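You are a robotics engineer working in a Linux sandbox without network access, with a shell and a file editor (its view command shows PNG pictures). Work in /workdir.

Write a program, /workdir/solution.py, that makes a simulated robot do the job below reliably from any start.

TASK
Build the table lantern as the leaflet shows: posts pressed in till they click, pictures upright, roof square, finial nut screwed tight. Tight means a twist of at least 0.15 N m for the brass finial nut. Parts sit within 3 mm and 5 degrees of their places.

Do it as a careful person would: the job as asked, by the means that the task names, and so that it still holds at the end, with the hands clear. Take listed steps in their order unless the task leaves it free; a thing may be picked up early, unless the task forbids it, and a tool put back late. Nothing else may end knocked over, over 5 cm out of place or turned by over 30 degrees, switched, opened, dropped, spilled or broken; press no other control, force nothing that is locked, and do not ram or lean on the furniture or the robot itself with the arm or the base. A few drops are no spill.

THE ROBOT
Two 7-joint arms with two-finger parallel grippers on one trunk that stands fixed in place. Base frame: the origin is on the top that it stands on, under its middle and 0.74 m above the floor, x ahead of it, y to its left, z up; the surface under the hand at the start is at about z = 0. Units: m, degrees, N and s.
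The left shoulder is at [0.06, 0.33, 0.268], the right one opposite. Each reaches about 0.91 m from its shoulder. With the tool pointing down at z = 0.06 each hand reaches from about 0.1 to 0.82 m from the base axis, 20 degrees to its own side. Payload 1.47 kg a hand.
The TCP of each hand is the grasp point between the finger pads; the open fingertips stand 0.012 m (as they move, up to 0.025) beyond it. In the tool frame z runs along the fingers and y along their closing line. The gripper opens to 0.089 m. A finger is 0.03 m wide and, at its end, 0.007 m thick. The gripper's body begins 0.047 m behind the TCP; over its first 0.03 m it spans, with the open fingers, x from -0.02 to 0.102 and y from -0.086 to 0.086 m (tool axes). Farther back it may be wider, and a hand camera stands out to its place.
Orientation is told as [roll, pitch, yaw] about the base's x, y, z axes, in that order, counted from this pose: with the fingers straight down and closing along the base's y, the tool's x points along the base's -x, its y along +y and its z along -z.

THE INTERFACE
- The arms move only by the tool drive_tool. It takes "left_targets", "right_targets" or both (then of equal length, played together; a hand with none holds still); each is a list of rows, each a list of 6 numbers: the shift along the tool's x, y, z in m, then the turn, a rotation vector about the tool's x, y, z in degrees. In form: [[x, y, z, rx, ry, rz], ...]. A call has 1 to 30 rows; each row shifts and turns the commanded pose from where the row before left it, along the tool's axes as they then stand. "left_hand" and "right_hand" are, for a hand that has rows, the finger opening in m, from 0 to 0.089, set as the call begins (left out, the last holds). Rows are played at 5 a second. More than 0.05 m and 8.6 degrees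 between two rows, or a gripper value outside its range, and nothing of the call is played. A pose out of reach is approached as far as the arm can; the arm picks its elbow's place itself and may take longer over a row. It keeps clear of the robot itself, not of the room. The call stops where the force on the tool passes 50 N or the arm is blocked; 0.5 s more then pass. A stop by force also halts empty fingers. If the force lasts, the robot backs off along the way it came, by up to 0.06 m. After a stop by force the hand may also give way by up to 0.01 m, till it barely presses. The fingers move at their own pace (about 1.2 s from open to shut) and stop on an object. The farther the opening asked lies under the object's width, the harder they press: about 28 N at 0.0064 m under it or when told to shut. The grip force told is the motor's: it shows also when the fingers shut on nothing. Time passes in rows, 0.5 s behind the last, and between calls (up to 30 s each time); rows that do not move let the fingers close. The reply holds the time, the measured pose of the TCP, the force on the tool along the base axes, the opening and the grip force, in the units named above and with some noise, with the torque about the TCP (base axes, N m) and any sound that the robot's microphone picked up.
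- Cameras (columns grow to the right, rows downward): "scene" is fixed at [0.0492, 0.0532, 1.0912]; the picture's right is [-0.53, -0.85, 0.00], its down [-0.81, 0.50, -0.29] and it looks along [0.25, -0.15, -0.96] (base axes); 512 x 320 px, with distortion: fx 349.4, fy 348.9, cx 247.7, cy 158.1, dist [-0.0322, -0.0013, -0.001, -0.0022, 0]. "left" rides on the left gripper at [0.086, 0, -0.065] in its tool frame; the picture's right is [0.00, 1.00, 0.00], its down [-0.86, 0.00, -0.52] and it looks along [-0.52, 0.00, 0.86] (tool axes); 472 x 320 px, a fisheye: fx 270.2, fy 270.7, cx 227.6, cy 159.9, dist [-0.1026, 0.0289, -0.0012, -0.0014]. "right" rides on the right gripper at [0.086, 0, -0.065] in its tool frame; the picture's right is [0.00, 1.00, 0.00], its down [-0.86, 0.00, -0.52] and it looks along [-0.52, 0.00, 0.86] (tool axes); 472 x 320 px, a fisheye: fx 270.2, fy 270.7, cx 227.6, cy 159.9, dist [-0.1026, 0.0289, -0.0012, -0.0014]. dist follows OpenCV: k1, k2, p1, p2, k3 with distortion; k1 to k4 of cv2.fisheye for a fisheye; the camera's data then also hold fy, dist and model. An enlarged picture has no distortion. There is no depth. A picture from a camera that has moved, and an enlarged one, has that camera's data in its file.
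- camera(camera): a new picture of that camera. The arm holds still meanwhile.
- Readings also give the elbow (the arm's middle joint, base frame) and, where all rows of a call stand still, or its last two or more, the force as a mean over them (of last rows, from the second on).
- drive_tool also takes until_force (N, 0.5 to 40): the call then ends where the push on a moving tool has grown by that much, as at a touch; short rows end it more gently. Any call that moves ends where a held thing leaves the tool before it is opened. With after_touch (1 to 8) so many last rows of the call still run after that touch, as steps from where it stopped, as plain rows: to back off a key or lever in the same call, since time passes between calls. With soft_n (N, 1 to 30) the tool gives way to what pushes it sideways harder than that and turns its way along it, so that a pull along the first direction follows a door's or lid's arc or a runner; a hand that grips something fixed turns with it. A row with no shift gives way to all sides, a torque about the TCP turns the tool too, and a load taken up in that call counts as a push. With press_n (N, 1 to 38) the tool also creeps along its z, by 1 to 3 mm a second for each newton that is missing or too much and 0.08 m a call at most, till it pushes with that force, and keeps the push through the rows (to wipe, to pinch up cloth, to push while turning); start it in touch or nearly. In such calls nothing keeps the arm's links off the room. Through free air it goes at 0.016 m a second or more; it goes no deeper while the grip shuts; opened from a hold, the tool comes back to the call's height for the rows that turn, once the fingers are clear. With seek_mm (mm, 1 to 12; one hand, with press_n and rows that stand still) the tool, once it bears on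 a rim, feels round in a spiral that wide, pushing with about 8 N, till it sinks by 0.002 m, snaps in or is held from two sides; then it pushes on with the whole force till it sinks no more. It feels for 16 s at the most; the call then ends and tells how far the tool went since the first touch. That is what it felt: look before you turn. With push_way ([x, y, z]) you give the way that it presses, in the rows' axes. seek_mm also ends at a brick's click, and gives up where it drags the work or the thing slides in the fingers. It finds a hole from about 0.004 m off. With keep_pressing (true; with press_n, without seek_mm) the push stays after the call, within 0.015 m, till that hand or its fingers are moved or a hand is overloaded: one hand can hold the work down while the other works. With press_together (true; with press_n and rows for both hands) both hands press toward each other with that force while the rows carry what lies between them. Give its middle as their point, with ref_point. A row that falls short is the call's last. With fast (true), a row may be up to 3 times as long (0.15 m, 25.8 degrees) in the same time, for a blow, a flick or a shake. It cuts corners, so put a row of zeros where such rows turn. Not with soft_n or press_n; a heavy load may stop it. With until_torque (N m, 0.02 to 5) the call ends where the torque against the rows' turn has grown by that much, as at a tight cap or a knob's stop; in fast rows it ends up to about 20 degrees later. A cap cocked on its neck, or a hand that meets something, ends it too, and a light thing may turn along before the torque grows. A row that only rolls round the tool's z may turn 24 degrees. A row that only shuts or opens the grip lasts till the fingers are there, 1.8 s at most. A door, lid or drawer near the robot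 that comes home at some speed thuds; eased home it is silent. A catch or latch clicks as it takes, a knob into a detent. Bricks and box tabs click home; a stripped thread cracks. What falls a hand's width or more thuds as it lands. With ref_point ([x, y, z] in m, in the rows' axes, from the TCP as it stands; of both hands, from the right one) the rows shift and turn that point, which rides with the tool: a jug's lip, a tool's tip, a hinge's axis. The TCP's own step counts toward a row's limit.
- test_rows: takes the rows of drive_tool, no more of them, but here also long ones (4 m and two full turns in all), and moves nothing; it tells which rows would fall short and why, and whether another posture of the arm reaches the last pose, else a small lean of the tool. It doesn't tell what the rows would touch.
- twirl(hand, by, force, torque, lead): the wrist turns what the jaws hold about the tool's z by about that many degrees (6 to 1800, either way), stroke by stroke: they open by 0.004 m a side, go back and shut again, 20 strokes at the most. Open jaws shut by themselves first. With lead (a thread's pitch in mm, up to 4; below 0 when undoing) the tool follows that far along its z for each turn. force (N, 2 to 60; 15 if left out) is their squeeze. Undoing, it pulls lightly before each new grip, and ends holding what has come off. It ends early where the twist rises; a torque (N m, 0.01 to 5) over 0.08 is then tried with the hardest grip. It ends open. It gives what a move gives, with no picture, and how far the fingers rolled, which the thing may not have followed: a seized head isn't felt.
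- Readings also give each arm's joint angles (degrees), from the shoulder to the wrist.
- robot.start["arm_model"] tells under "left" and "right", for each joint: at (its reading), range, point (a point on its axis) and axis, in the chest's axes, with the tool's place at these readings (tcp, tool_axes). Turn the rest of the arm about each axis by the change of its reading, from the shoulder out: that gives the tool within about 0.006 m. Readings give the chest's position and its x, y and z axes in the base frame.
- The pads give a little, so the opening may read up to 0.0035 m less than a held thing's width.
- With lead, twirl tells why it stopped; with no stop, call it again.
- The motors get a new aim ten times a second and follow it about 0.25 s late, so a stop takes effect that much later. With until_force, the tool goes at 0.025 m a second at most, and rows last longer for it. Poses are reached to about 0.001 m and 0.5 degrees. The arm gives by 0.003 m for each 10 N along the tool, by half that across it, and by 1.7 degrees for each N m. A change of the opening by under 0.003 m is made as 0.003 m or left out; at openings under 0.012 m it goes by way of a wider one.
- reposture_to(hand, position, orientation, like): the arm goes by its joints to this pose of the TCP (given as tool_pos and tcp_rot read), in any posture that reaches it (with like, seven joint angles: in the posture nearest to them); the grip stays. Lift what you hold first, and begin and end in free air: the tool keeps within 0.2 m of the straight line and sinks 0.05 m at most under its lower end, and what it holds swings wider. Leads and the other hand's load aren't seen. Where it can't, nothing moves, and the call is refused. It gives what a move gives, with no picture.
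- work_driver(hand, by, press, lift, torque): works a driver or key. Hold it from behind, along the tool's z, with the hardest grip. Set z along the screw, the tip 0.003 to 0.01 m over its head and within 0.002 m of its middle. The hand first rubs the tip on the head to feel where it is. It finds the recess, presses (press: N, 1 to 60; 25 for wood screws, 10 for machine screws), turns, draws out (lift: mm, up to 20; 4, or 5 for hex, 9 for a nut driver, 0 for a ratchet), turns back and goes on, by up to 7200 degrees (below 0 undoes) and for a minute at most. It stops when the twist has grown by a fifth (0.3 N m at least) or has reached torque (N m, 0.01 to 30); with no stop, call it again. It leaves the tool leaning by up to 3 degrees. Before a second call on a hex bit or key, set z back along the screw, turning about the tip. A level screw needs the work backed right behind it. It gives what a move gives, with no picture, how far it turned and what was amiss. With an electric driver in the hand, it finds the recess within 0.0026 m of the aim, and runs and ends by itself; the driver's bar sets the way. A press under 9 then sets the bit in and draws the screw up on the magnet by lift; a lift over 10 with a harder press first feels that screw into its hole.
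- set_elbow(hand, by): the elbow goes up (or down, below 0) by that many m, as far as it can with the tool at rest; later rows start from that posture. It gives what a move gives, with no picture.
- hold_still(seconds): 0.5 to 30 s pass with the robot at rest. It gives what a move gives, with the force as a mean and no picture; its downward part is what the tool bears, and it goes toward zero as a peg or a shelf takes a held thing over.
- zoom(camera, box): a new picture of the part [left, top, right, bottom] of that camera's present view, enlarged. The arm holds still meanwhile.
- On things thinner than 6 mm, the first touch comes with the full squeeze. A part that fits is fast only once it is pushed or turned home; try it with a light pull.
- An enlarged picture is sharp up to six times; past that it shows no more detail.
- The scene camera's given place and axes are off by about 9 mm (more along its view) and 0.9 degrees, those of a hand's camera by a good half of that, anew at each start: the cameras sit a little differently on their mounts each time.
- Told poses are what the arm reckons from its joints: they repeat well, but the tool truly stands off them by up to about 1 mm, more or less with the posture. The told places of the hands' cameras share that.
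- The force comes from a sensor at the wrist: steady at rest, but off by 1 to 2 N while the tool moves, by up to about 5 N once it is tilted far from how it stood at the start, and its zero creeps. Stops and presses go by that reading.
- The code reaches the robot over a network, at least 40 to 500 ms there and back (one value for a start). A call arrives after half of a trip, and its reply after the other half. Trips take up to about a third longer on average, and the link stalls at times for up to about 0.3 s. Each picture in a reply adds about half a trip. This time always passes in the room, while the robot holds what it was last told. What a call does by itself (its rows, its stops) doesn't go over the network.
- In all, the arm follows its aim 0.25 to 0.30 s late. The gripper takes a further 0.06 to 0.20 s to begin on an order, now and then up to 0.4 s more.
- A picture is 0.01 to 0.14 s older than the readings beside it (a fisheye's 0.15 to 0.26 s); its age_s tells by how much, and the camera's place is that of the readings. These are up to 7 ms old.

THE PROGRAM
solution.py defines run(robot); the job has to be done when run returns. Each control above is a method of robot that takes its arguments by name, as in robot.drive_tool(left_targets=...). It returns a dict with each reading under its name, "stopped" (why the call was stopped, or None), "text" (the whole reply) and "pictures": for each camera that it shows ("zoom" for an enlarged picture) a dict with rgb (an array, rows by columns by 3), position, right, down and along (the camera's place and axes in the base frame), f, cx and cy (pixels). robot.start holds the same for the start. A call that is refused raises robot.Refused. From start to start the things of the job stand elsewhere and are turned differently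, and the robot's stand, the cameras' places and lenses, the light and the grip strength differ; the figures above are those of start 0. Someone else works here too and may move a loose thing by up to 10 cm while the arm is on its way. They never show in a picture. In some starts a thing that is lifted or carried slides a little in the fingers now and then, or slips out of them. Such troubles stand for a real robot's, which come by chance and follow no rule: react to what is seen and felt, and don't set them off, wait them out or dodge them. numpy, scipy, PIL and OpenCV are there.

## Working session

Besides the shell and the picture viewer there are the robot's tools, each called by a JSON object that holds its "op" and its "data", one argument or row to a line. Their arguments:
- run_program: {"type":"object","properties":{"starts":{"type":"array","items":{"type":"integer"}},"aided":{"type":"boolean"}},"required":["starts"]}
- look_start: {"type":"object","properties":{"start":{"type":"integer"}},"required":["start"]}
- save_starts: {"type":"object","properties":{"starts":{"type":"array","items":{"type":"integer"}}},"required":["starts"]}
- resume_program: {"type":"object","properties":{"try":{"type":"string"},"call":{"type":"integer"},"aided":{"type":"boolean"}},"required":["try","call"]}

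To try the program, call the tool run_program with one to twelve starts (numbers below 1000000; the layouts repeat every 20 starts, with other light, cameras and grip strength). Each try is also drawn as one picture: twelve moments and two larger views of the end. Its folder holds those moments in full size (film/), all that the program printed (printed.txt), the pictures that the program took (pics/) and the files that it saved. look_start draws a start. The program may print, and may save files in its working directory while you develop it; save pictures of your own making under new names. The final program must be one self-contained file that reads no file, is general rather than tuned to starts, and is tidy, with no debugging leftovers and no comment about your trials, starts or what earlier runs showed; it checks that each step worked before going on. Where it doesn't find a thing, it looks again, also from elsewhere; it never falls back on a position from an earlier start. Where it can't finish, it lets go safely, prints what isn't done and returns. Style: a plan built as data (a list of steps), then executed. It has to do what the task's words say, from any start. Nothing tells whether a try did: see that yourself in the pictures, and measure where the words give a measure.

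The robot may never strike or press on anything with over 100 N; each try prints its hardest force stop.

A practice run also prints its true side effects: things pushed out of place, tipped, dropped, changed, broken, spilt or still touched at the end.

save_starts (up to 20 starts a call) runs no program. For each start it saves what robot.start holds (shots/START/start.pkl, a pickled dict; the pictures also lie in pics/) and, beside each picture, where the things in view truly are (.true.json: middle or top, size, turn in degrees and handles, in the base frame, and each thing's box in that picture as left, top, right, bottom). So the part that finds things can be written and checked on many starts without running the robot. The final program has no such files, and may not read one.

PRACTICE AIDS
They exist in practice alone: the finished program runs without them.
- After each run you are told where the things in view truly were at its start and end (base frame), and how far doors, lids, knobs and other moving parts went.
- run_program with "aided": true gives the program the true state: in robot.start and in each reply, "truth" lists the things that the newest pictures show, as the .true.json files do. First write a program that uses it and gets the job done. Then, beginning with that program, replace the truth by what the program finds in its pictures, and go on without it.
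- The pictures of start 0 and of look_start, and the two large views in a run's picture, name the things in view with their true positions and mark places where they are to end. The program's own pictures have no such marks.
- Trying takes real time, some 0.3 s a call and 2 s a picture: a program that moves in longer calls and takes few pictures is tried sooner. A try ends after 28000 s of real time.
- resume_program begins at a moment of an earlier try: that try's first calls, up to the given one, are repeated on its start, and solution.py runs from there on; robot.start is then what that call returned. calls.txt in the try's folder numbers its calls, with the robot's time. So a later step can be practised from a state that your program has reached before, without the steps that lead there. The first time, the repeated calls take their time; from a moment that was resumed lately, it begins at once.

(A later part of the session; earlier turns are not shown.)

```bash
cd /workdir; cat dev/src/a_*.py
```

```text
"""Builds the table lantern of the leaflet: socket, candle, posts, panels, top frame, roof, nut.

Parts are found in the hand cameras by colour and measured by fitting their edges. Each camera is
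first calibrated on the lantern's base. Lengths are in metres, angles in radians unless named.
"""
import contextlib
import functools
import itertools
from collections import namedtuple

import cv2
import numpy as np
from scipy.spatial import ConvexHull
from scipy.spatial.transform import Rotation

DEG = np.pi / 180
QUARTER = np.pi / 2
MM = 0.001


class Trouble(Exception):
    """A step went wrong in a way that a fresh attempt may mend."""


class Lost(Trouble):
    """A thing is not where it was thought to be."""


# ---------------------------------------------------------------- poses (4 x 4 matrices)

def pose_of(position=(0, 0, 0), turn=(0, 0, 0)):
    pose = np.eye(4)
    pose[:3, :3] = Rotation.from_rotvec(np.array(turn, float)).as_matrix()
    pose[:3, 3] = position
    return pose


def flat(x=0.0, y=0.0, z=0.0, yaw=0.0):
    return pose_of((x, y, z), (0, 0, yaw))


def inverse(pose):
    return np.linalg.inv(pose)


def carry(pose, points):
    return np.asarray(points, float) @ pose[:3, :3].T + pose[:3, 3]


def shifted(pose, shift):
    return pose_of(shift) @ pose


def raised(pose, height):
    return shifted(pose, (0, 0, height))


def turn_of(pose):
    return Rotation.from_matrix(pose[:3, :3]).as_rotvec()


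def yaw_of(pose):
    return np.arctan2(pose[1, 0] - pose[0, 1], pose[0, 0] + pose[1, 1])


def lean_of(pose):
    return np.arccos(np.clip(pose[2, 2], -1, 1))


def upright(pose):
    return flat(*pose[:3, 3], yaw_of(pose))


def wrap(angle, period=2 * np.pi):
    return (angle + period / 2) % period - period / 2


def apart(a, b):
    """Distance between two poses, seen from above."""
    return np.hypot(*(a[:2, 3] - b[:2, 3]))


DOWN = np.diag([-1.0, 1, -1, 1])        # the tool with its fingers down, closing along y
CORNERS = [(1, 1), (-1, 1), (-1, -1), (1, -1)]


# ---------------------------------------------------------------- shapes of the parts

Item = namedtuple("Item", "shape pose")


def line(a, b, count, trim=0.1):
    """Samples of a straight edge: rows of point and direction."""
    a, b = np.array(a, float), np.array(b, float)
    steps = np.linspace(trim, 1 - trim, count)[:, None]
    return np.hstack([a + (b - a) * steps, np.tile((b - a) / np.linalg.norm(b - a), (count, 1))])


def outline(half_x, half_y, z, count, at=(0, 0), trim=0.1):
    ends = [(at[0] + i * half_x, at[1] + j * half_y, z) for i, j in CORNERS]
    return np.vstack([line(ends[k - 1], ends[k], count, trim) for k in range(4)])


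def ring(radius, z, count, at=(0, 0)):
    a = np.arange(count) * 2 * np.pi / count
    return np.column_stack([at[0] + radius * np.cos(a), at[1] + radius * np.sin(a), np.full(count, z),
                            -np.sin(a), np.cos(a), np.zeros(count)])


def block(half_x, half_y, low, high, at=(0, 0)):
    return np.array([(at[0] + i * half_x, at[1] + j * half_y, z) for i, j in CORNERS for z in (low, high)])


def drum(*levels, at=(0, 0)):
    """Corner points of a round body, from pairs of radius and height."""
    return np.vstack([ring(radius, z, 20, at)[:, :3] for radius, z in levels])


def skin_of(solid, spacing=6 * MM):
    """Points spread over the surface of a convex solid."""
    points = []
    for corners in solid[ConvexHull(solid).simplices]:
        count = int(np.ceil(np.linalg.norm(corners - np.roll(corners, 1, axis=0), axis=1).max() / spacing))
        shares = np.array([(i, j, count - i - j) for i in range(count + 1) for j in range(count + 1 - i)])
        points.append(shares @ corners / count)
    points = np.vstack(points)
    return points[np.unique((points / spacing * 2).round(), axis=0, return_index=True)[1]]


def wall_outline(wall, eye):
    """Edge samples where a smooth round wall turns away from the eye: along its bands and round its bends."""
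    radii, heights = wall.T
    level = radii[:-1] + np.diff(radii) * (eye[2] - heights[:-1]) / np.diff(heights)
    distance, bearing = np.hypot(*eye[:2]), np.arctan2(eye[1], eye[0])
    for k, ((r0, z0), (r1, z1)) in enumerate(zip(wall, wall[1:])):
        if distance > abs(level[k]) + 0.15 * abs(eye[2] - z1):
            for a in bearing + np.arccos(level[k] / distance) * np.array([-1, 1]):
                x, y = np.cos(a), np.sin(a)
                yield line((r0 * x, r0 * y, z0), (r1 * x, r1 * y, z1), 8 if z1 - z0 > 0.012 else 4)
        if k:
            bend = ring(r0, z0, int(r0 / 0.00035))
            toward = bend[:, :2] @ eye[:2] / r0
            yield bend[(toward > level[k - 1]) != (toward > level[k])]


def spots(xs, ys, zs):
    return np.array(list(itertools.product(xs, ys, zs)), float)


class Shape:
    """A rigid thing, given in mm: its sharp edges, its convex solids and its round walls.

    A wall is a list of pairs of radius and height. `probes` tell the thing by colour: each is a colour,
    points, and a weight that is negative where the colour should be absent.
    """

    def __init__(self, edges, solids, walls=(), probes=()):
        self.probes = [(colour, points[:, :3] * MM, weight) for colour, points, weight in probes]
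        self.edges = np.vstack(edges) * [MM, MM, MM, 1, 1, 1] if edges else np.zeros((0, 6))
        self.walls = [np.array(wall) * MM for wall in walls]
        self.solids = [solid * MM for solid in solids]
        self.faces = [np.unique(ConvexHull(solid).equations.round(7), axis=0) for solid in self.solids]
        self.points = np.vstack(self.solids)
        self.top = self.points[:, 2].max()
        self.radius = np.hypot(*self.points[:, :2].T).max()

    def skin(self):
        return np.vstack([skin_of(solid) for solid in self.solids])

    def samples(self, eye):
        """The edges, with the outlines of the round walls as they show from the eye."""
        return np.vstack([self.edges, *(row for wall in self.walls for row in wall_outline(wall, eye))])

    def hides(self, points, eye):
        """Which of the points lie behind this shape, seen from the eye; all in its own frame."""
        hidden = np.zeros(len(points), bool)
        for faces in self.faces:
            start = points @ faces[:, :3].T + faces[:, 3] + 0.25 * MM
            slope = (eye - points) @ faces[:, :3].T
            cross = -start / np.where(np.abs(slope) < 1e-12, 1e-12, slope)
            enters = np.where(slope < 0, cross, 0).max(axis=1)
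            leaves = np.where(slope >= 0, cross, 1).min(axis=1)
            hidden |= np.maximum(enters, 0) < np.minimum(leaves, 1)
        return hidden


class Group:
    """Several shapes fixed to one another, used like one.

    Only edges within the `levels` count, and only the colours of the `marks`, if any are given.
    """

    def __init__(self, items, levels=(-1, 1), marks=()):
        self.items, self.levels = list(items), levels
        marks = marks or self.items
        self.probes = [(colour, carry(pose, points), weight / len(marks))
                       for shape, pose in marks for colour, points, weight in shape.probes]
        self.points = np.vstack([carry(pose, shape.points) for shape, pose in self.items])
        self.top = self.points[:, 2].max()
        self.radius = np.hypot(*self.points[:, :2].T).max()

    @property
    def skin(self):
        return np.vstack([carry(pose, shape.skin) for shape, pose in self.items])

    def samples(self, eye):
        rows = [(shape.samples(carry(inverse(pose), eye)), pose) for shape, pose in self.items]
        edges = np.vstack([np.hstack([carry(pose, e[:, :3]), e[:, 3:] @ pose[:3, :3].T]) for e, pose in rows])
        return edges[(edges[:, 2] >= self.levels[0]) & (edges[:, 2] <= self.levels[1])]

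    def hides(self, points, eye):
        return np.any([shape.hides(carry(inverse(pose), points), carry(inverse(pose), eye))
                       for shape, pose in self.items], axis=0)


def post_edges():
    edges = [ring(2.2, 167, 10), ring(4, 163, 12), outline(6, 6, 0, 4)]
    for i, j in CORNERS:
        edges.append(outline(3.2, 3.2, 153.7, 3, at=(5.8 * i, 5.8 * j), trim=0.25))
        edges.append(line((8.8 * i, 8.8 * j, 14), (8.8 * i, 8.8 * j, 154), 14, 0.03))
        edges.append(line((6 * i, 6 * j, 0), (6 * i, 6 * j, 14), 3))
        edges.append(line((3 * i, 9 * j, 14), (9 * i, 9 * j, 14), 2, 0.3))
        edges.append(line((9 * i, 3 * j, 14), (9 * i, 9 * j, 14), 2, 0.3))
    return edges


HOLES = [(50 * i, 50 * j) for i, j in CORNERS]
BASE = Shape([outline(68, 68, 30, 16, trim=0.05), ring(24, 30, 32)]
             + [outline(6.3, 6.3, 30, 4, hole, 0.25) for hole in HOLES],
             [block(68, 68, 12, 30), block(75, 75, 0, 12)],
             probes=[("red", np.vstack([outline(61, 61, 30, 5), ring(35, 30, 12)]), 1),
                     ("red", outline(84, 84, 30, 5), -0.6), ("red", ring(12, 20, 6), -0.4)])
SOCKET = Shape([ring(23, 34, 40), ring(20, 34, 40), ring(23, 1.5, 40)],
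               [drum((23, 1.5), (23, 34), (22, 0))], walls=[[(23, 2), (23, 34)]],
               probes=[("brass", np.vstack([ring(18, 30, 10), ring(8, 20, 3)]), 1), ("brass", ring(36, 20, 10), -1)])
CANDLE = Shape([ring(17.2, 61, 40), ring(18.5, 1.5, 40)],
               [drum((17.5, 0), (18.5, 1.5), (18.5, 58), (17.2, 61)), drum((2, 61), (4, 68), (0.5, 80))],
               walls=[[(18.5, 2), (18.5, 58)], [(2.5, 62), (4, 68), (0.8, 79)]],
               probes=[("white", np.vstack([ring(12, 60, 8), ring(8, 30, 4)]), 1), ("white", ring(34, 40, 10), -1)])
POST = Shape(post_edges(),
             [block(6, 6, 0, 14), block(5, 5, 14, 154), drum((4, 154), (4, 163), (2.2, 167))]
             + [block(3.2, 3.2, 14, 154, (5.8 * i, 5.8 * j)) for i, j in CORNERS], walls=[[(4, 154), (4, 163)]],
             probes=[("brown", spots([0], [0], range(40, 150, 16)), 1), ("brown", ring(24, 136, 8), -0.5),
                     ("brown", ring(24, 56, 8), -0.5)])
PANEL = Shape([line((-44.5, 1.8 * j, z), (44.5, 1.8 * j, z), 16, 0.03) for j in (-1, 1) for z in (0, 139)]
              + [line((44.5 * i, -1.8, z), (44.5 * i, 1.8, z), 12, 0.3) for i in (-1, 1) for z in (0, 139)]
              + [line((44.5 * i, 1.8 * j, 0), (44.5 * i, 1.8 * j, 139), 14, 0.03) for i, j in CORNERS],
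              [block(44.5, 1.8, 0, 139)],
              probes=[("red", spots([-36, -12, 12, 36], [-3, 3], [136]), 1), ("red", spots([-42, 42], [0], [88, 112]), 0.5),
                      ("red", spots([-24, 0, 24], [-22, 22], [136]), -1), ("red", spots([-58, 58], [0], [112, 136]), -0.4)])
FRAME = Shape([outline(64, 64, 16, 16, trim=0.05), outline(64, 64, 0, 8), ring(2.7, 72, 12)]
              + [outline(14, 36, 16, 8, (26 * i, 0)) for i in (-1, 1)]
              + [ring(4.8, 16, 12, hole) for hole in HOLES],
              [block(12, 64, 0, 16, (x, 0)) for x in (-52, 0, 52)]
              + [block(64, 14, 0, 16, (0, y)) for y in (-50, 50)] + [drum((3, 16), (3, 72))], walls=[[(3, 16), (3, 71)]],
              probes=[("red", outline(56, 56, 16, 5), 1), ("red", outline(76, 76, 16, 5), -0.6),
                      ("red", spots([-26, 26], [-20, 0, 20], [8]), -0.4)])
ROOF = Shape([outline(75, 75, 4, 20, trim=0.03), ring(4, 44, 16), ring(15, 44, 16)],
             [np.vstack([block(75, 75, 0, 4), block(18, 18, 27, 28)]), drum((15, 28), (15, 44))],
             probes=[("black", np.vstack([outline(68, 68, 8, 5), ring(40, 20, 8)]), 1), ("black", outline(86, 86, 0, 5), -1)])
NUT = Shape([ring(12.8, 0, 36), ring(3, 0, 12)],
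            [drum((12.8, 0), (12.8, 17), (9, 24), (2, 30))], walls=[[(12.8, 0), (12.8, 17), (9, 24), (2, 30)]],
            probes=[("brass", ring(6, 14, 6), 1), ("brass", ring(22, 14, 10), -1)])
POST_HOLDER = Shape([outline(100, 30, 22, 16)], [block(100, 30, 0, 22)],
                    probes=[("brown", spots([-125, 125], [0], [56, 136]), -1)])
PANEL_HOLDER = Shape([outline(50, 95, 30, 16)], [block(50, 95, 0, 30)],
                     probes=[("red", spots([-30, 0, 30], [-124, -116, 116, 124], [144]), -2)])
LEAFLET = Shape([line((-97, -210, 0), (-97, 210, 0), 30)],
                [np.vstack([block(97, 210, 0, 2), block(2, 210, 263, 265, (55, 0))])],
                probes=[("white", spots([-97 + 0.57 * z], range(-200, 201, 50), [z]), 1 / 3) for z in (10, 60, 120)]
                + [("white", spots([-112], range(-200, 201, 50), [0]), -0.5), ("white", spots([-80, -60], [-225, 225], [40]), -0.5)])
ROUND = (SOCKET, CANDLE, NUT)

# What is to be found on the table besides the base. Things that stand together form one lot.
LOTS = {
    "leaflet": [Item(LEAFLET, flat())],
    "panels": [Item(PANEL_HOLDER, flat())] + [Item(PANEL, flat(0, y, 0.006)) for y in (-0.072, -0.024, 0.024, 0.072)],
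    "posts": [Item(POST_HOLDER, flat())] + [Item(POST, flat(x, 0, 0.008)) for x in (-0.075, -0.025, 0.025, 0.075)],
    "frame": [Item(FRAME, flat())],
    "roof": [Item(ROOF, flat())],
    "candle": [Item(CANDLE, flat())],
    "socket": [Item(SOCKET, flat())],
    "nut": [Item(NUT, flat())],
}


def fingertip(opening):
    """How far the fingertips stand beyond the TCP."""
    return 0.0255 - 0.0135 * ((opening - 0.012) / 0.077) ** 2


def finger_shape(opening):
    """The fingers in the tool's frame, a little swollen, for telling what they hide."""
    gap, tip = opening / 2 / MM, fingertip(opening) / MM
    solids = []
    for side in (-1, 1):
        solids.append(block(17, 5, tip - 44, tip + 2, (0, side * (gap + 4))))
        solids.append(block(14, 9, tip - 50, tip - 2, (0, side * (gap + 9))))
        solids.append(block(19, 45, -60, tip - 38, (0, side * (gap + 41))))
    return Shape([], solids + [block(37, 60, -120, -44)])


def room_for(tool, opening, points):
    """How far the points stay from the gripper, and from all the space behind it."""
    half, tip = opening / 2, fingertip(opening)
    boxes = [(-0.016, 0.016, half + 0.009, tip), (-0.016, 0.016, half + 0.019, tip - 0.025),
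             (-0.02, 0.02, half + 0.036, tip - 0.048), (-0.037, 0.037, min(half + 0.05, 0.087), -0.04),
             (0, 0.108, 0.03, -0.047), (-0.057, 0.05, 0.055, -0.08)]
    x, y, z = carry(inverse(tool), points).T
    return min(np.linalg.norm(np.maximum([np.maximum(back - x, x - front), np.abs(y) - side, z - end], 0), axis=0).min()
               for back, front, side, end in boxes)
```

```bash
cd /workdir; cat dev/src/b_*.py
```

```text
# ---------------------------------------------------------------- pictures and edge fitting

Fit = namedtuple("Fit", "pose score count")
X, Y, Z, ROLL, PITCH, YAW = range(6)    # the freedoms of a pose


class View:
    """A picture with its camera, whose `told` pose is corrected by `mount`."""

    def __init__(self, picture, told, mount, in_front=()):
        self.told = told
        self.focal = np.array([picture["f"], picture.get("fy", picture["f"])])
        self.centre = np.array([picture["cx"], picture["cy"]])
        self.fisheye = picture["dist"] if picture.get("model") == "fisheye" else None
        self.rgb = np.asarray(picture["rgb"])
        self.size = np.array(self.rgb.shape[1::-1])
        self.tone = 16 * np.sqrt(self.rgb.astype(np.float32) + 8)
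        self.smooth = cv2.GaussianBlur(self.tone, (0, 0), 1.0)
        self.in_front, self.maps = list(in_front), {}
        self.set_mount(mount)

    def set_mount(self, mount):
        self.pose = self.told @ pose_of(mount[:3], mount[3:])
        self.eye = self.pose[:3, 3]

    def project(self, points):
        local = (points - self.eye) @ self.pose[:3, :3]
        if self.fisheye is None:
            scale = 1 / np.maximum(local[..., 2], 1e-6)
        else:
            radius = np.hypot(local[..., 0], local[..., 1]) + 1e-12
            angle = np.minimum(np.arctan2(radius, local[..., 2]), 1.4)
            scale = angle * np.polyval([*self.fisheye[::-1], 1], angle ** 2) / radius
        return local[..., :2] * scale[..., None] * self.focal + self.centre

    def pixel_size(self, point):
        return np.linalg.norm(point - self.eye) / self.focal[0]

    def shows(self, points, items=()):
        """Which of the points are in the picture and behind none of the items."""
        pixels = self.project(points)
        seen = np.all((pixels > 4) & (pixels < self.size - 5), axis=1)
        for shape, pose in [*items, *self.in_front]:
            back = inverse(pose)
            seen[seen] = ~shape.hides(carry(back, points[seen]), carry(back, self.eye))
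        return seen

    def visible_edges(self, item, others):
        """The item's edge samples that show, in its own frame."""
        edges = item.shape.samples(carry(inverse(item.pose), self.eye))
        return edges[self.shows(carry(item.pose, edges[:, :3]), [item, *others])]

    def project_edges(self, edges, pose):
        """Pixels of the edge samples, and the edges' normals in the picture."""
        pixels = self.project(carry(pose, edges[:, :3]))
        along = self.project(carry(pose, edges[:, :3] + 0.1 * MM * edges[:, 3:])) - pixels
        along /= np.linalg.norm(along, axis=1, keepdims=True) + 1e-12
        return pixels, along[:, ::-1] * [-1, 1]

    def edge_offsets(self, pixels, normals, spread):
        """How far along each normal the likeliest edge lies, and how strong it is."""
        steps = np.arange(-2 * spread - 2, 2 * spread + 2.1, 0.5)
        across = pixels[:, None] + normals[:, None] * steps[None, :, None]
        profile = sum(sample(self.smooth, across + k * (normals[:, ::-1] * [1, -1])[:, None]) for k in (-2, 0, 2))
        slope = np.linalg.norm(profile[:, 2:] - profile[:, :-2], axis=2) / 3
        before, here, after, steps = slope[:, :-2], slope[:, 1:-1], slope[:, 2:], steps[2:-2]
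        merit = ((here >= before) & (here > after)) * here ** 0.7 * np.exp(-0.5 * (steps / spread) ** 2)
        best = np.arange(len(pixels)), merit.argmax(axis=1)
        bend = np.minimum(before[best] - 2 * here[best] + after[best], -1e-6)
        offset = steps[best[1]] + np.clip(0.25 * (before[best] - after[best]) / bend, -0.5, 0.5)
        return offset, here[best] * (merit[best] > 0)

    def edge_maps(self, blur):
        """Edge strength across each of eight directions."""
        if blur in self.maps:
            return self.maps[blur]
        image = cv2.GaussianBlur(self.tone, (0, 0), max(1.0, blur / 2))
        dx, dy = (cv2.Sobel(image, cv2.CV_32F, *order) / 8 for order in ((1, 0), (0, 1)))
        maps = []
        for a in np.arange(8) * np.pi / 8:
            across = np.linalg.norm(dx * np.cos(a) + dy * np.sin(a), axis=2)
            along = np.linalg.norm(dy * np.cos(a) - dx * np.sin(a), axis=2)
            strength = np.maximum(across - 0.5 * along, 0)
            maps.append(cv2.GaussianBlur(strength / (strength + 5), (0, 0), blur / 2))
        return self.maps.setdefault(blur, np.array(maps))


def sample(image, pixels):
    pixels = pixels.astype(np.float32)
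    return cv2.remap(image, pixels[..., 0], pixels[..., 1], cv2.INTER_LINEAR, borderMode=cv2.BORDER_REPLICATE)


def nudged(pose, change, frame):
    """The pose shifted along and turned about the axes of a frame."""
    return frame @ pose_of(change[:3], change[3:]) @ inverse(frame) @ pose


def grid_search(views, item, spans, others, frame, budget=3000, finest=0.5 * MM):
    """The pose, within the span of each freedom, at which the item's edges meet most edges.

    Returns it with the mean strength of these edges and the step of the grid.
    """
    offset = inverse(frame) @ item.pose
    levers = [1, 1, 1, *(np.linalg.norm(np.cross(axis, carry(offset, item.shape.points)), axis=1).max() for axis in np.eye(3))]
    travel = np.array([spans[k] * levers[k] for k in spans])
    pixel = min(view.pixel_size(frame[:3, 3]) for view in views)
    step = max(finest, pixel, (np.prod(2 * travel) / budget) ** (1 / len(spans)))
    axes = [np.linspace(-spans[k], spans[k], 2 * int(np.ceil(t / step)) + 1) for k, t in zip(spans, travel)]
    changes = np.zeros((np.prod([len(axis) for axis in axes]), 6))
    changes[:, list(spans)] = list(itertools.product(*axes))
    turns = Rotation.from_rotvec(changes[:, 3:]).as_matrix()
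    total, count = np.zeros(len(changes)), 1
    for view in views:
        edges = view.visible_edges(item, others)
        if len(edges) == 0:
            continue
        normals = view.project_edges(edges, item.pose)[1]
        way = np.round(np.arctan2(normals[:, 1], normals[:, 0]) * 8 / np.pi).astype(int) % 8
        maps = view.edge_maps(max(1, round(0.7 * step / view.pixel_size(frame[:3, 3]))))
        points = carry(offset, edges[:, :3]) @ turns.transpose(0, 2, 1) + changes[:, None, :3]
        pixels = np.clip(view.project(carry(frame, points)).round(), 0, view.size - 1).astype(int)
        total, count = total + maps[way, pixels[..., 1], pixels[..., 0]].sum(axis=1), count + len(edges)
    return nudged(item.pose, changes[total.argmax()], frame), total.max() / count, step


def edge_weights(offsets, strengths, spread):
    return np.clip(strengths / 8 - 0.2, 0, 1) / (1 + (2 * offsets / spread) ** 2) ** 2


def fit(views, item, spans, others=(), frame=None):
    """Fits an item to the pictures. `spans` tells, for each freedom that it has, how far it may be off.

    The freedoms are those of `frame`, or else the item's own. The score is the share of its visible edges
    that the pictures bear out.
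    """
    frame, free = item.pose if frame is None else frame, list(spans)
    pose, _, step = grid_search(views, item, spans, others, frame)
    prior = np.diag([1 / spans[k] ** 2 for k in free])
    moved = np.zeros(len(free))
    for turn, slack in enumerate(np.geomspace(step, 0.3 * MM, 7)):
        if turn % 3 == 0:
            shown = [(view, view.visible_edges(Item(item.shape, pose), others)) for view in views]
            shown = [(view, edges) for view, edges in shown if len(edges)]
        normal, pull, borne = prior.copy(), -prior @ moved, []
        for view, edges in shown:
            spread = max(1.5, slack / view.pixel_size(frame[:3, 3]))
            pixels, normals = view.project_edges(edges, pose)
            offsets, strengths = view.edge_offsets(pixels, normals, spread)
            slopes = np.column_stack([
                ((view.project(carry(nudged(pose, np.eye(6)[k] * 1e-5, frame), edges[:, :3])) - pixels)
                 * normals).sum(axis=1) / 1e-5 for k in free])
            weighted = slopes.T * edge_weights(offsets, strengths, spread)
            normal, pull = normal + weighted @ slopes, pull + weighted @ offsets
            borne += list((np.abs(offsets) < spread) & (strengths > 2.5))
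        change = np.zeros(6)
        change[free] = np.linalg.solve(normal, pull)
        moved += change[free]
        pose = nudged(pose, change, frame)
    return Fit(pose, float(np.mean(borne)) if borne else 0.0, len(borne))


def calibrate(views, sightings):
    """The camera's mount and the base's pose that agree best with all the views of the base.

    `sightings` holds the base's pose as fitted to each view alone. The arm is allowed a small error of
    its own in each view. Returns the mount, the pose and the share of the edges that were borne out.
    """
    yaw = yaw_of(sightings[0])
    start = np.array([0, 0, 0, 0, 0, 0, *sightings[0][:2, 3], yaw, *np.zeros(3 * len(views))])
    prior = np.diag(1 / np.array([4 * MM] * 3 + [0.4 * DEG] * 3 + [1] * 3 + [0.1 * MM] * 3 * len(views)) ** 2)
    x = start.copy()

    def pose_in(k, x):
        views[k].set_mount(x[:6])
        return shifted(flat(x[6], x[7], 0, x[8]), x[9 + 3 * k:12 + 3 * k])

    for turn in range(5):
        normal, pull, borne = prior.copy(), prior @ (start - x), []
        for k, view in enumerate(views):
            seen = pose_in(k, x) if turn else sightings[k] @ flat(yaw=round((yaw - yaw_of(sightings[k])) / QUARTER) * QUARTER)
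            edges = view.visible_edges(Item(BASE, seen), ())
            pixels, normals = view.project_edges(edges, seen)
            offsets, strengths = view.edge_offsets(pixels, normals, 2.0)
            targets = pixels + normals * offsets[:, None]

            def misses(x):
                points = carry(pose_in(k, x), edges[:, :3])
                return ((targets - view.project(points)) * normals).sum(axis=1)

            slopes = np.column_stack([(misses(x - 1e-6 * unit) - misses(x)) / 1e-6 for unit in np.eye(len(x))])
            weighted = slopes.T * edge_weights(offsets, strengths, 2.0)
            normal, pull = normal + weighted @ slopes, pull + weighted @ misses(x)
            borne += list((np.abs(offsets) < 1.5) & (strengths > 2.5))
        x += np.linalg.solve(normal, pull)
    return x[:6], flat(x[6], x[7], 0, x[8]), float(np.mean(borne))
```

```bash
cd /workdir; kill 5164; cat dev/src/c_*.py; cat dev/src/d_*.py
```

```text
# ---------------------------------------------------------------- finding things on the table

CELL = 4 * MM
GRID = np.stack(np.meshgrid(np.arange(-0.04, 0.84, CELL), np.arange(-0.8, 0.6, CELL), indexing="ij"), axis=2)
COLOURS = ("red", "brown", "brass", "white", "black")


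def ramp(value, low, high):
    return np.clip((value - low) / (high - low), 0, 1)


def colour_maps(view):
    """How much each pixel has of each colour, judged against the table's; the last map tells if it counts."""
    logs = np.log(view.rgb.astype(np.float32) + 6)
    shades = np.dstack([logs[..., 0] - logs[..., 1], logs[..., 1] - logs[..., 2], logs.mean(axis=2)])
    table = spots(np.arange(0.1, 0.55, 0.02), np.arange(-0.66, 0.45, 0.02), [0])
    shades -= np.median(sample(shades, view.project(table[view.shows(table)])[None])[0], axis=0)
    warm, yellow, light = shades.transpose(2, 0, 1)
    glare = ramp(view.rgb[..., 1].astype(np.float32), 225, 245) * ramp(view.rgb[..., 0].astype(np.float32), 245, 252)
    counts = np.ones_like(light)
    for shape, pose in view.in_front:
        for solid in shape.solids:
            pixels = view.project(carry(pose, skin_of(solid, 0.02)))
            cv2.fillConvexPoly(counts, cv2.convexHull(pixels.astype(np.int32)), 0)
    maps = [ramp(warm - 0.5 * yellow, 0.06, 0.16),
            ramp(-light, 0.4, 0.8) * ramp(warm, 0.06, 0.16),
            np.maximum(ramp(yellow, 0.25, 0.55) * ramp(yellow - warm, 0.15, 0.45), glare),
            ramp(-yellow, 0.04, 0.1) * ramp(-warm, 0.02, 0.06) * ramp(light, -0.6, -0.3),
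            ramp(-light, 0.4, 0.8) * ramp(warm, 0.25, 0.15) * ramp(yellow, 0.4, 0.2), 1]
    return np.array([cv2.GaussianBlur(counts * colour, (0, 0), 0.8) for colour in maps])


class Survey:
    """Wide pictures of the table, laid over one another level by level."""

    def __init__(self, views):
        self.views, self.maps, self.layers = views, [colour_maps(view) for view in views], {}

    def layer(self, z):
        """The share of the pictures that show each colour at each cell, at about the given height."""
        level = round(z / 0.008)
        if level not in self.layers:
            points = np.dstack([GRID, np.full(GRID.shape[:2], level * 0.008)])
            total = 0
            for view, maps in zip(self.views, self.maps):
                pixels = view.project(points).astype(np.float32)
                total = total + np.array([cv2.remap(image, pixels, None, cv2.INTER_LINEAR) for image in maps])
            self.layers[level] = dict(zip(COLOURS, total[:-1] / np.maximum(total[-1], 1.3)))
        return self.layers[level]

    def colour_score(self, shape, pose):
        """How well the colours at that pose agree with the shape's."""
        score = 0
        for colour, points, weight in shape.probes:
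            for point in carry(pose, points):
                cell = np.clip((point[:2] - GRID[0, 0]) / CELL, 0, np.array(GRID.shape[:2]) - 1).round().astype(int)
                score += self.layer(point[2])[colour][tuple(cell)] * weight / len(points)
        return score

    def candidates(self, shape, yaws, taken):
        """Poses at which the shape's colours show, the best first, clear of the `taken` items."""
        rows, columns = GRID.shape[:2]
        scores = np.zeros((len(yaws), rows, columns), np.float32)
        for score, yaw in zip(scores, yaws):
            for colour, points, weight in shape.probes:
                for x, y, z in carry(flat(yaw=yaw), points):
                    i, j = round(x / CELL), round(y / CELL)
                    part = self.layer(z)[colour][max(i, 0):rows + min(i, 0), max(j, 0):columns + min(j, 0)]
                    score[max(-i, 0):rows - max(i, 0), max(-j, 0):columns - max(j, 0)] += part * (weight / len(points))
        best, turn = scores.max(axis=0), scores.argmax(axis=0)
        for other, pose in taken:
            cells = (carry(pose, other.points)[:, 1::-1] - GRID[0, 0, ::-1]) / CELL
            border = cv2.convexHull(cells.round().astype(np.int32))
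            cv2.polylines(cv2.fillConvexPoly(best, border, 0), [border], True, 0, round(0.024 / CELL))
        while best.max() > 0:
            cell = np.unravel_index(best.argmax(), best.shape)
            yield flat(*GRID[cell], 0, yaws[turn[cell]])
            best[np.linalg.norm(GRID - GRID[cell], axis=2) < 0.03] = 0

    def find(self, lot, taken):
        """Where the items of a lot show best, after a merit that is about 1.5 for a clear find."""
        group = Group([Item(shape, inverse(lot[0].pose) @ pose) for shape, pose in lot])
        spans, yaws = {X: 8 * MM, Y: 8 * MM}, [0.0]
        if lot[0].shape not in ROUND:
            spans[YAW] = 0.014 / group.radius
            yaws = np.arange(0, 2 * np.pi, 1.5 * CELL / group.radius)
        best = 0, lot
        for pose in [*itertools.islice(self.candidates(group, yaws, taken), 3), lot[0].pose]:
            fits = [fit(self.views, Item(group, pose), spans, taken)]
            items = [Item(shape, fits[0].pose @ offset) for shape, offset in group.items]
            for item in items[1:]:
                play = {Y: 2 * MM, ROLL: 2.5 * DEG} if item.shape is PANEL else {X: 2 * MM, Y: 2 * MM}
                fits.append(fit(self.views, item, play, taken + [other for other in items if other is not item]))
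            merits = [self.colour_score(item.shape, found.pose) + found.score for item, found in zip(items, fits)]
            if min(merits[1:] or merits) > best[0]:
                best = min(merits[1:] or merits), [Item(item.shape, found.pose) for item, found in zip(items, fits)]
        return best


# ---------------------------------------------------------------- a hand

STILL = [0.0] * 6
OPEN = 0.089


class Hand:
    """One arm with its gripper and its camera."""

    def __init__(self, robot, name):
        self.robot, self.name = robot, name
        self.side = 1 if name == "left" else -1
        self.shoulder = np.array([0.06, 0.33 * self.side])
        self.mount, self.calibrated = np.zeros(6), False
        self.clicked = False            # whether a click was heard since the fingers last moved
        self.read(robot.start)
        self.aim, self.readings = self.pose, 1
        picture = robot.start["pictures"][name]
        axes = Rotation.from_matrix(np.column_stack([picture["right"], picture["down"], picture["along"]]))
        self.lens = View(picture, pose_of(picture["position"], axes.as_rotvec()), self.mount)
        self.camera = inverse(self.pose) @ self.lens.told
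        self.load = None                # what it holds, as an Item in the tool's frame
        self.origin = None              # the tool's pose as it took that

    def read(self, reply):
        turn = Rotation.from_euler("xyz", reply[self.name + "_tcp_rot"], degrees=True).as_rotvec()
        self.pose = pose_of(reply[self.name + "_tool_pos"], turn) @ DOWN
        self.opening = reply[self.name + "_opening"]
        self.joints = np.array(reply[self.name + "_joint angles"]) * DEG
        self.force = np.array(reply[self.name + "_force"])
        self.stopped = reply["stopped"] or ""
        self.clicked |= "snap" in reply["text"] or "click" in reply["text"]

    def held(self):
        return Item(self.load.shape, self.pose @ self.load.pose)

    def holds(self, width):
        return max(width - 3.5 * MM, 1.5 * MM) < self.opening < width + 2.5 * MM

    def gap(self, target):
        """How far the held part is above the target."""
        return self.held().pose[2, 3] - target[2, 3]

    def polar(self, tool):
        """A tool pose as radius, bearing and height from the shoulder, the wrist's twist, and the lean."""
        x, y = tool[:2, 3] - self.shoulder
        bearing, yaw = np.arctan2(y, x), yaw_of(tool @ DOWN)
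        twist = self.side * (yaw - bearing) % (2 * np.pi)
        return np.array([np.hypot(x, y), bearing, tool[2, 3], twist, *turn_of(flat(yaw=-yaw) @ tool @ DOWN)])

    def from_polar(self, polar):
        radius, bearing, z, twist = polar[:4]
        x, y = self.shoulder + radius * np.array([np.cos(bearing), np.sin(bearing)])
        return flat(x, y, z, bearing + self.side * twist) @ pose_of(turn=polar[4:]) @ DOWN

    def arc(self, start, goal, step=0.04):
        """Poses from start to goal that swing round the shoulder and keep the wrist within its range."""
        a, b = self.polar(start), self.polar(goal)
        if abs(wrap(a[3])) < 45 * DEG and np.allclose(start[:3, :3], self.aim[:3, :3]):
            a[3] = wrap(a[3]) + 2 * np.pi * (self.joints[6] > 0)
        d = b - a
        length = np.linalg.norm([d[0], d[1] * max(a[0], b[0]), d[2]])
        turning = np.hypot(d[1] + self.side * d[3], np.linalg.norm(d[4:]))
        count = int(np.ceil(max(length / step, turning / (7.5 * DEG), 1)))
        return [self.from_polar(a + d * k / count) for k in range(1, count + 1)]

    @staticmethod
    def straight(start, goal, step=0.02):
        shift, turn = goal[:3, 3] - start[:3, 3], turn_of(inverse(start) @ goal)
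        count = int(np.ceil(max(np.linalg.norm(shift) / step, np.linalg.norm(turn) / (5 * DEG), 1)))
        return [shifted(start, shift * k / count) @ pose_of(turn=turn * k / count) for k in range(1, count + 1)]

    def rows_along(self, path):
        steps = [inverse(a) @ b for a, b in zip([self.aim] + path, path)]
        return [[*map(float, step[:3, 3]), *map(float, turn_of(step) / DEG)] for step in steps]

    def follow(self, path, opening=None, **options):
        """Drives the tool through the poses. Tells whether it got to the last one.

        The rows count from the commanded pose, which is not told: `aim` keeps track of it.
        """
        if opening is not None:
            options[self.name + "_hand"] = float(np.clip(opening, 0, OPEN))
        for first in range(0, len(path), 30):
            start, part = self.aim, path[first:first + 30]
            self.read(self.robot.drive_tool(**{self.name + "_targets": self.rows_along(part)}, **options))
            if "as much as was asked" in self.stopped:
                way = part[-1][:3, 3] - start[:3, 3]
                self.aim = shifted(start, way * (way @ (self.pose - start)[:3, 3]) / (way @ way))
                return False
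            miss = inverse(part[-1]) @ self.pose
            if self.stopped or np.linalg.norm(miss[:3, 3]) > 6 * MM or np.linalg.norm(turn_of(miss)) > 2 * DEG:
                self.aim, self.readings = self.pose, 1
                return False
            self.aim, self.readings = part[-1], self.readings + 1
            if np.linalg.norm(self.force) < 3:
                share = 1 / min(self.readings, 6)
                self.aim = self.aim @ pose_of(miss[:3, 3] * share * 1.3, turn_of(miss) * share)
        return True

    def move(self, goal, step=0.02, rest=0, **options):
        return self.follow(self.straight(self.aim, goal, step) + [goal] * rest, **options)

    def sink(self, depth, force, step=0.004):
        """Goes straight down until the push grows by `force`, by `depth` at the most."""
        return self.move(raised(self.aim, -depth), step, until_force=force)

    def depth(self):
        """How far the fingers and what they hold reach below the TCP."""
        return max(0.0255, carry(self.load.pose, self.load.shape.points)[:, 2].max() if self.load else 0)

    def strain(self, tool):
        """How far a tool pose lies outside the arm's easy reach."""
        wrist = tool[:3, 3] - 0.247 * tool[:3, 2] - [*self.shoulder, 0.268]
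        span = np.hypot(np.hypot(*wrist[:2]) - 0.076, wrist[2])
        return max(0, span - 0.61, 0.14 - span)

    def route(self, goal, floor):
        """Poses that lead to the goal: up, across with everything above the height `floor`, and down."""
        height = floor + self.depth()
        up, over = (raised(pose, max(0, height - pose[2, 3])) for pose in (self.aim, goal))
        rise = self.straight(self.aim, up, 0.03) if up[2, 3] > self.aim[2, 3] + 2 * MM else []
        return rise + self.arc(up, over) + self.straight(over, goal, 0.03)

    def reaches(self, path):
        """Whether the arm can follow the path."""
        path = path[::-1][::max(1, len(path) // 8)][::-1]
        return "fall short" not in self.robot.test_rows(**{self.name + "_targets": self.rows_along(path)})["text"]

    def grip(self, opening):
        self.follow([self.aim] * 2, opening)
        self.clicked = False

    def rest(self, seconds=0.5):
        self.read(self.robot.hold_still(seconds=seconds))

    def twirl(self, degrees, torque):
        """Screws on what lies between the fingers. Tells whether the twist rose to the torque."""
        self.read(self.robot.twirl(hand=self.name, by=degrees, force=15, torque=torque, lead=1.0))
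        self.aim, self.readings = self.pose, 1
        return "rose to the torque" in self.stopped

    def wound(self):
        """Whether the elbow has drifted far to a side, where the arm soon meets its limits."""
        return abs(self.joints[2]) > 55 * DEG

    def unwind(self):
        """Brings the elbow back over the arm, with the tool where it is."""
        _, bearing, _, twist = self.polar(self.pose)[:4] / DEG
        turn = Rotation.from_matrix((self.pose @ DOWN)[:3, :3]).as_euler("xyz", degrees=True)
        posture = [float(-self.side * bearing), -29, 0, 127, 0, 82, float(twist - 180)]
        with contextlib.suppress(self.robot.Refused):
            self.read(self.robot.reposture_to(hand=self.name, position=self.pose[:3, 3].tolist(),
                                              orientation=turn.tolist(), like=posture))
            self.aim, self.readings = self.pose, 1

    def eyeing(self, point, distance, twist, pitch=0.0, off_axis=10 * DEG):
        """A tool pose from which the camera sees the point, `off_axis` away from the fingers."""
        bearing = np.arctan2(*(point[:2] - self.shoulder)[::-1])
        tool = flat(yaw=bearing + self.side * twist) @ pose_of(turn=(0, pitch, 0)) @ DOWN
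        sight = carry(tool @ self.camera, distance * np.array([0, -np.sin(off_axis), np.cos(off_axis)]))
        return shifted(tool, point - sight)

    def view_from(self, tool):
        """The camera's model for a tool pose, good for projecting only."""
        self.lens.told = tool @ self.camera
        self.lens.set_mount(self.mount)
        return self.lens

    def look(self, points=None, margin=0.01):
        """A picture, enlarged to the given points if there are any."""
        if points is None:
            picture = self.robot.camera(camera=self.name)["pictures"][self.name]
        else:
            lens = self.view_from(self.pose)
            pixels = np.clip(lens.project(points), 0, lens.size)
            half = max(30, np.ptp(pixels, axis=0).max() / 2 + margin / lens.pixel_size(points.mean(axis=0)))
            half = np.minimum(half, lens.size / 2)
            middle = np.clip((pixels.min(axis=0) + pixels.max(axis=0)) / 2, half, lens.size - half)
            box = [int(v) for v in (*(middle - half), *(middle + half))]
            picture = self.robot.zoom(camera=self.name, box=box)["pictures"]["zoom"]
        return View(picture, self.pose @ self.camera, self.mount, [Item(finger_shape(self.opening), self.pose)])
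```

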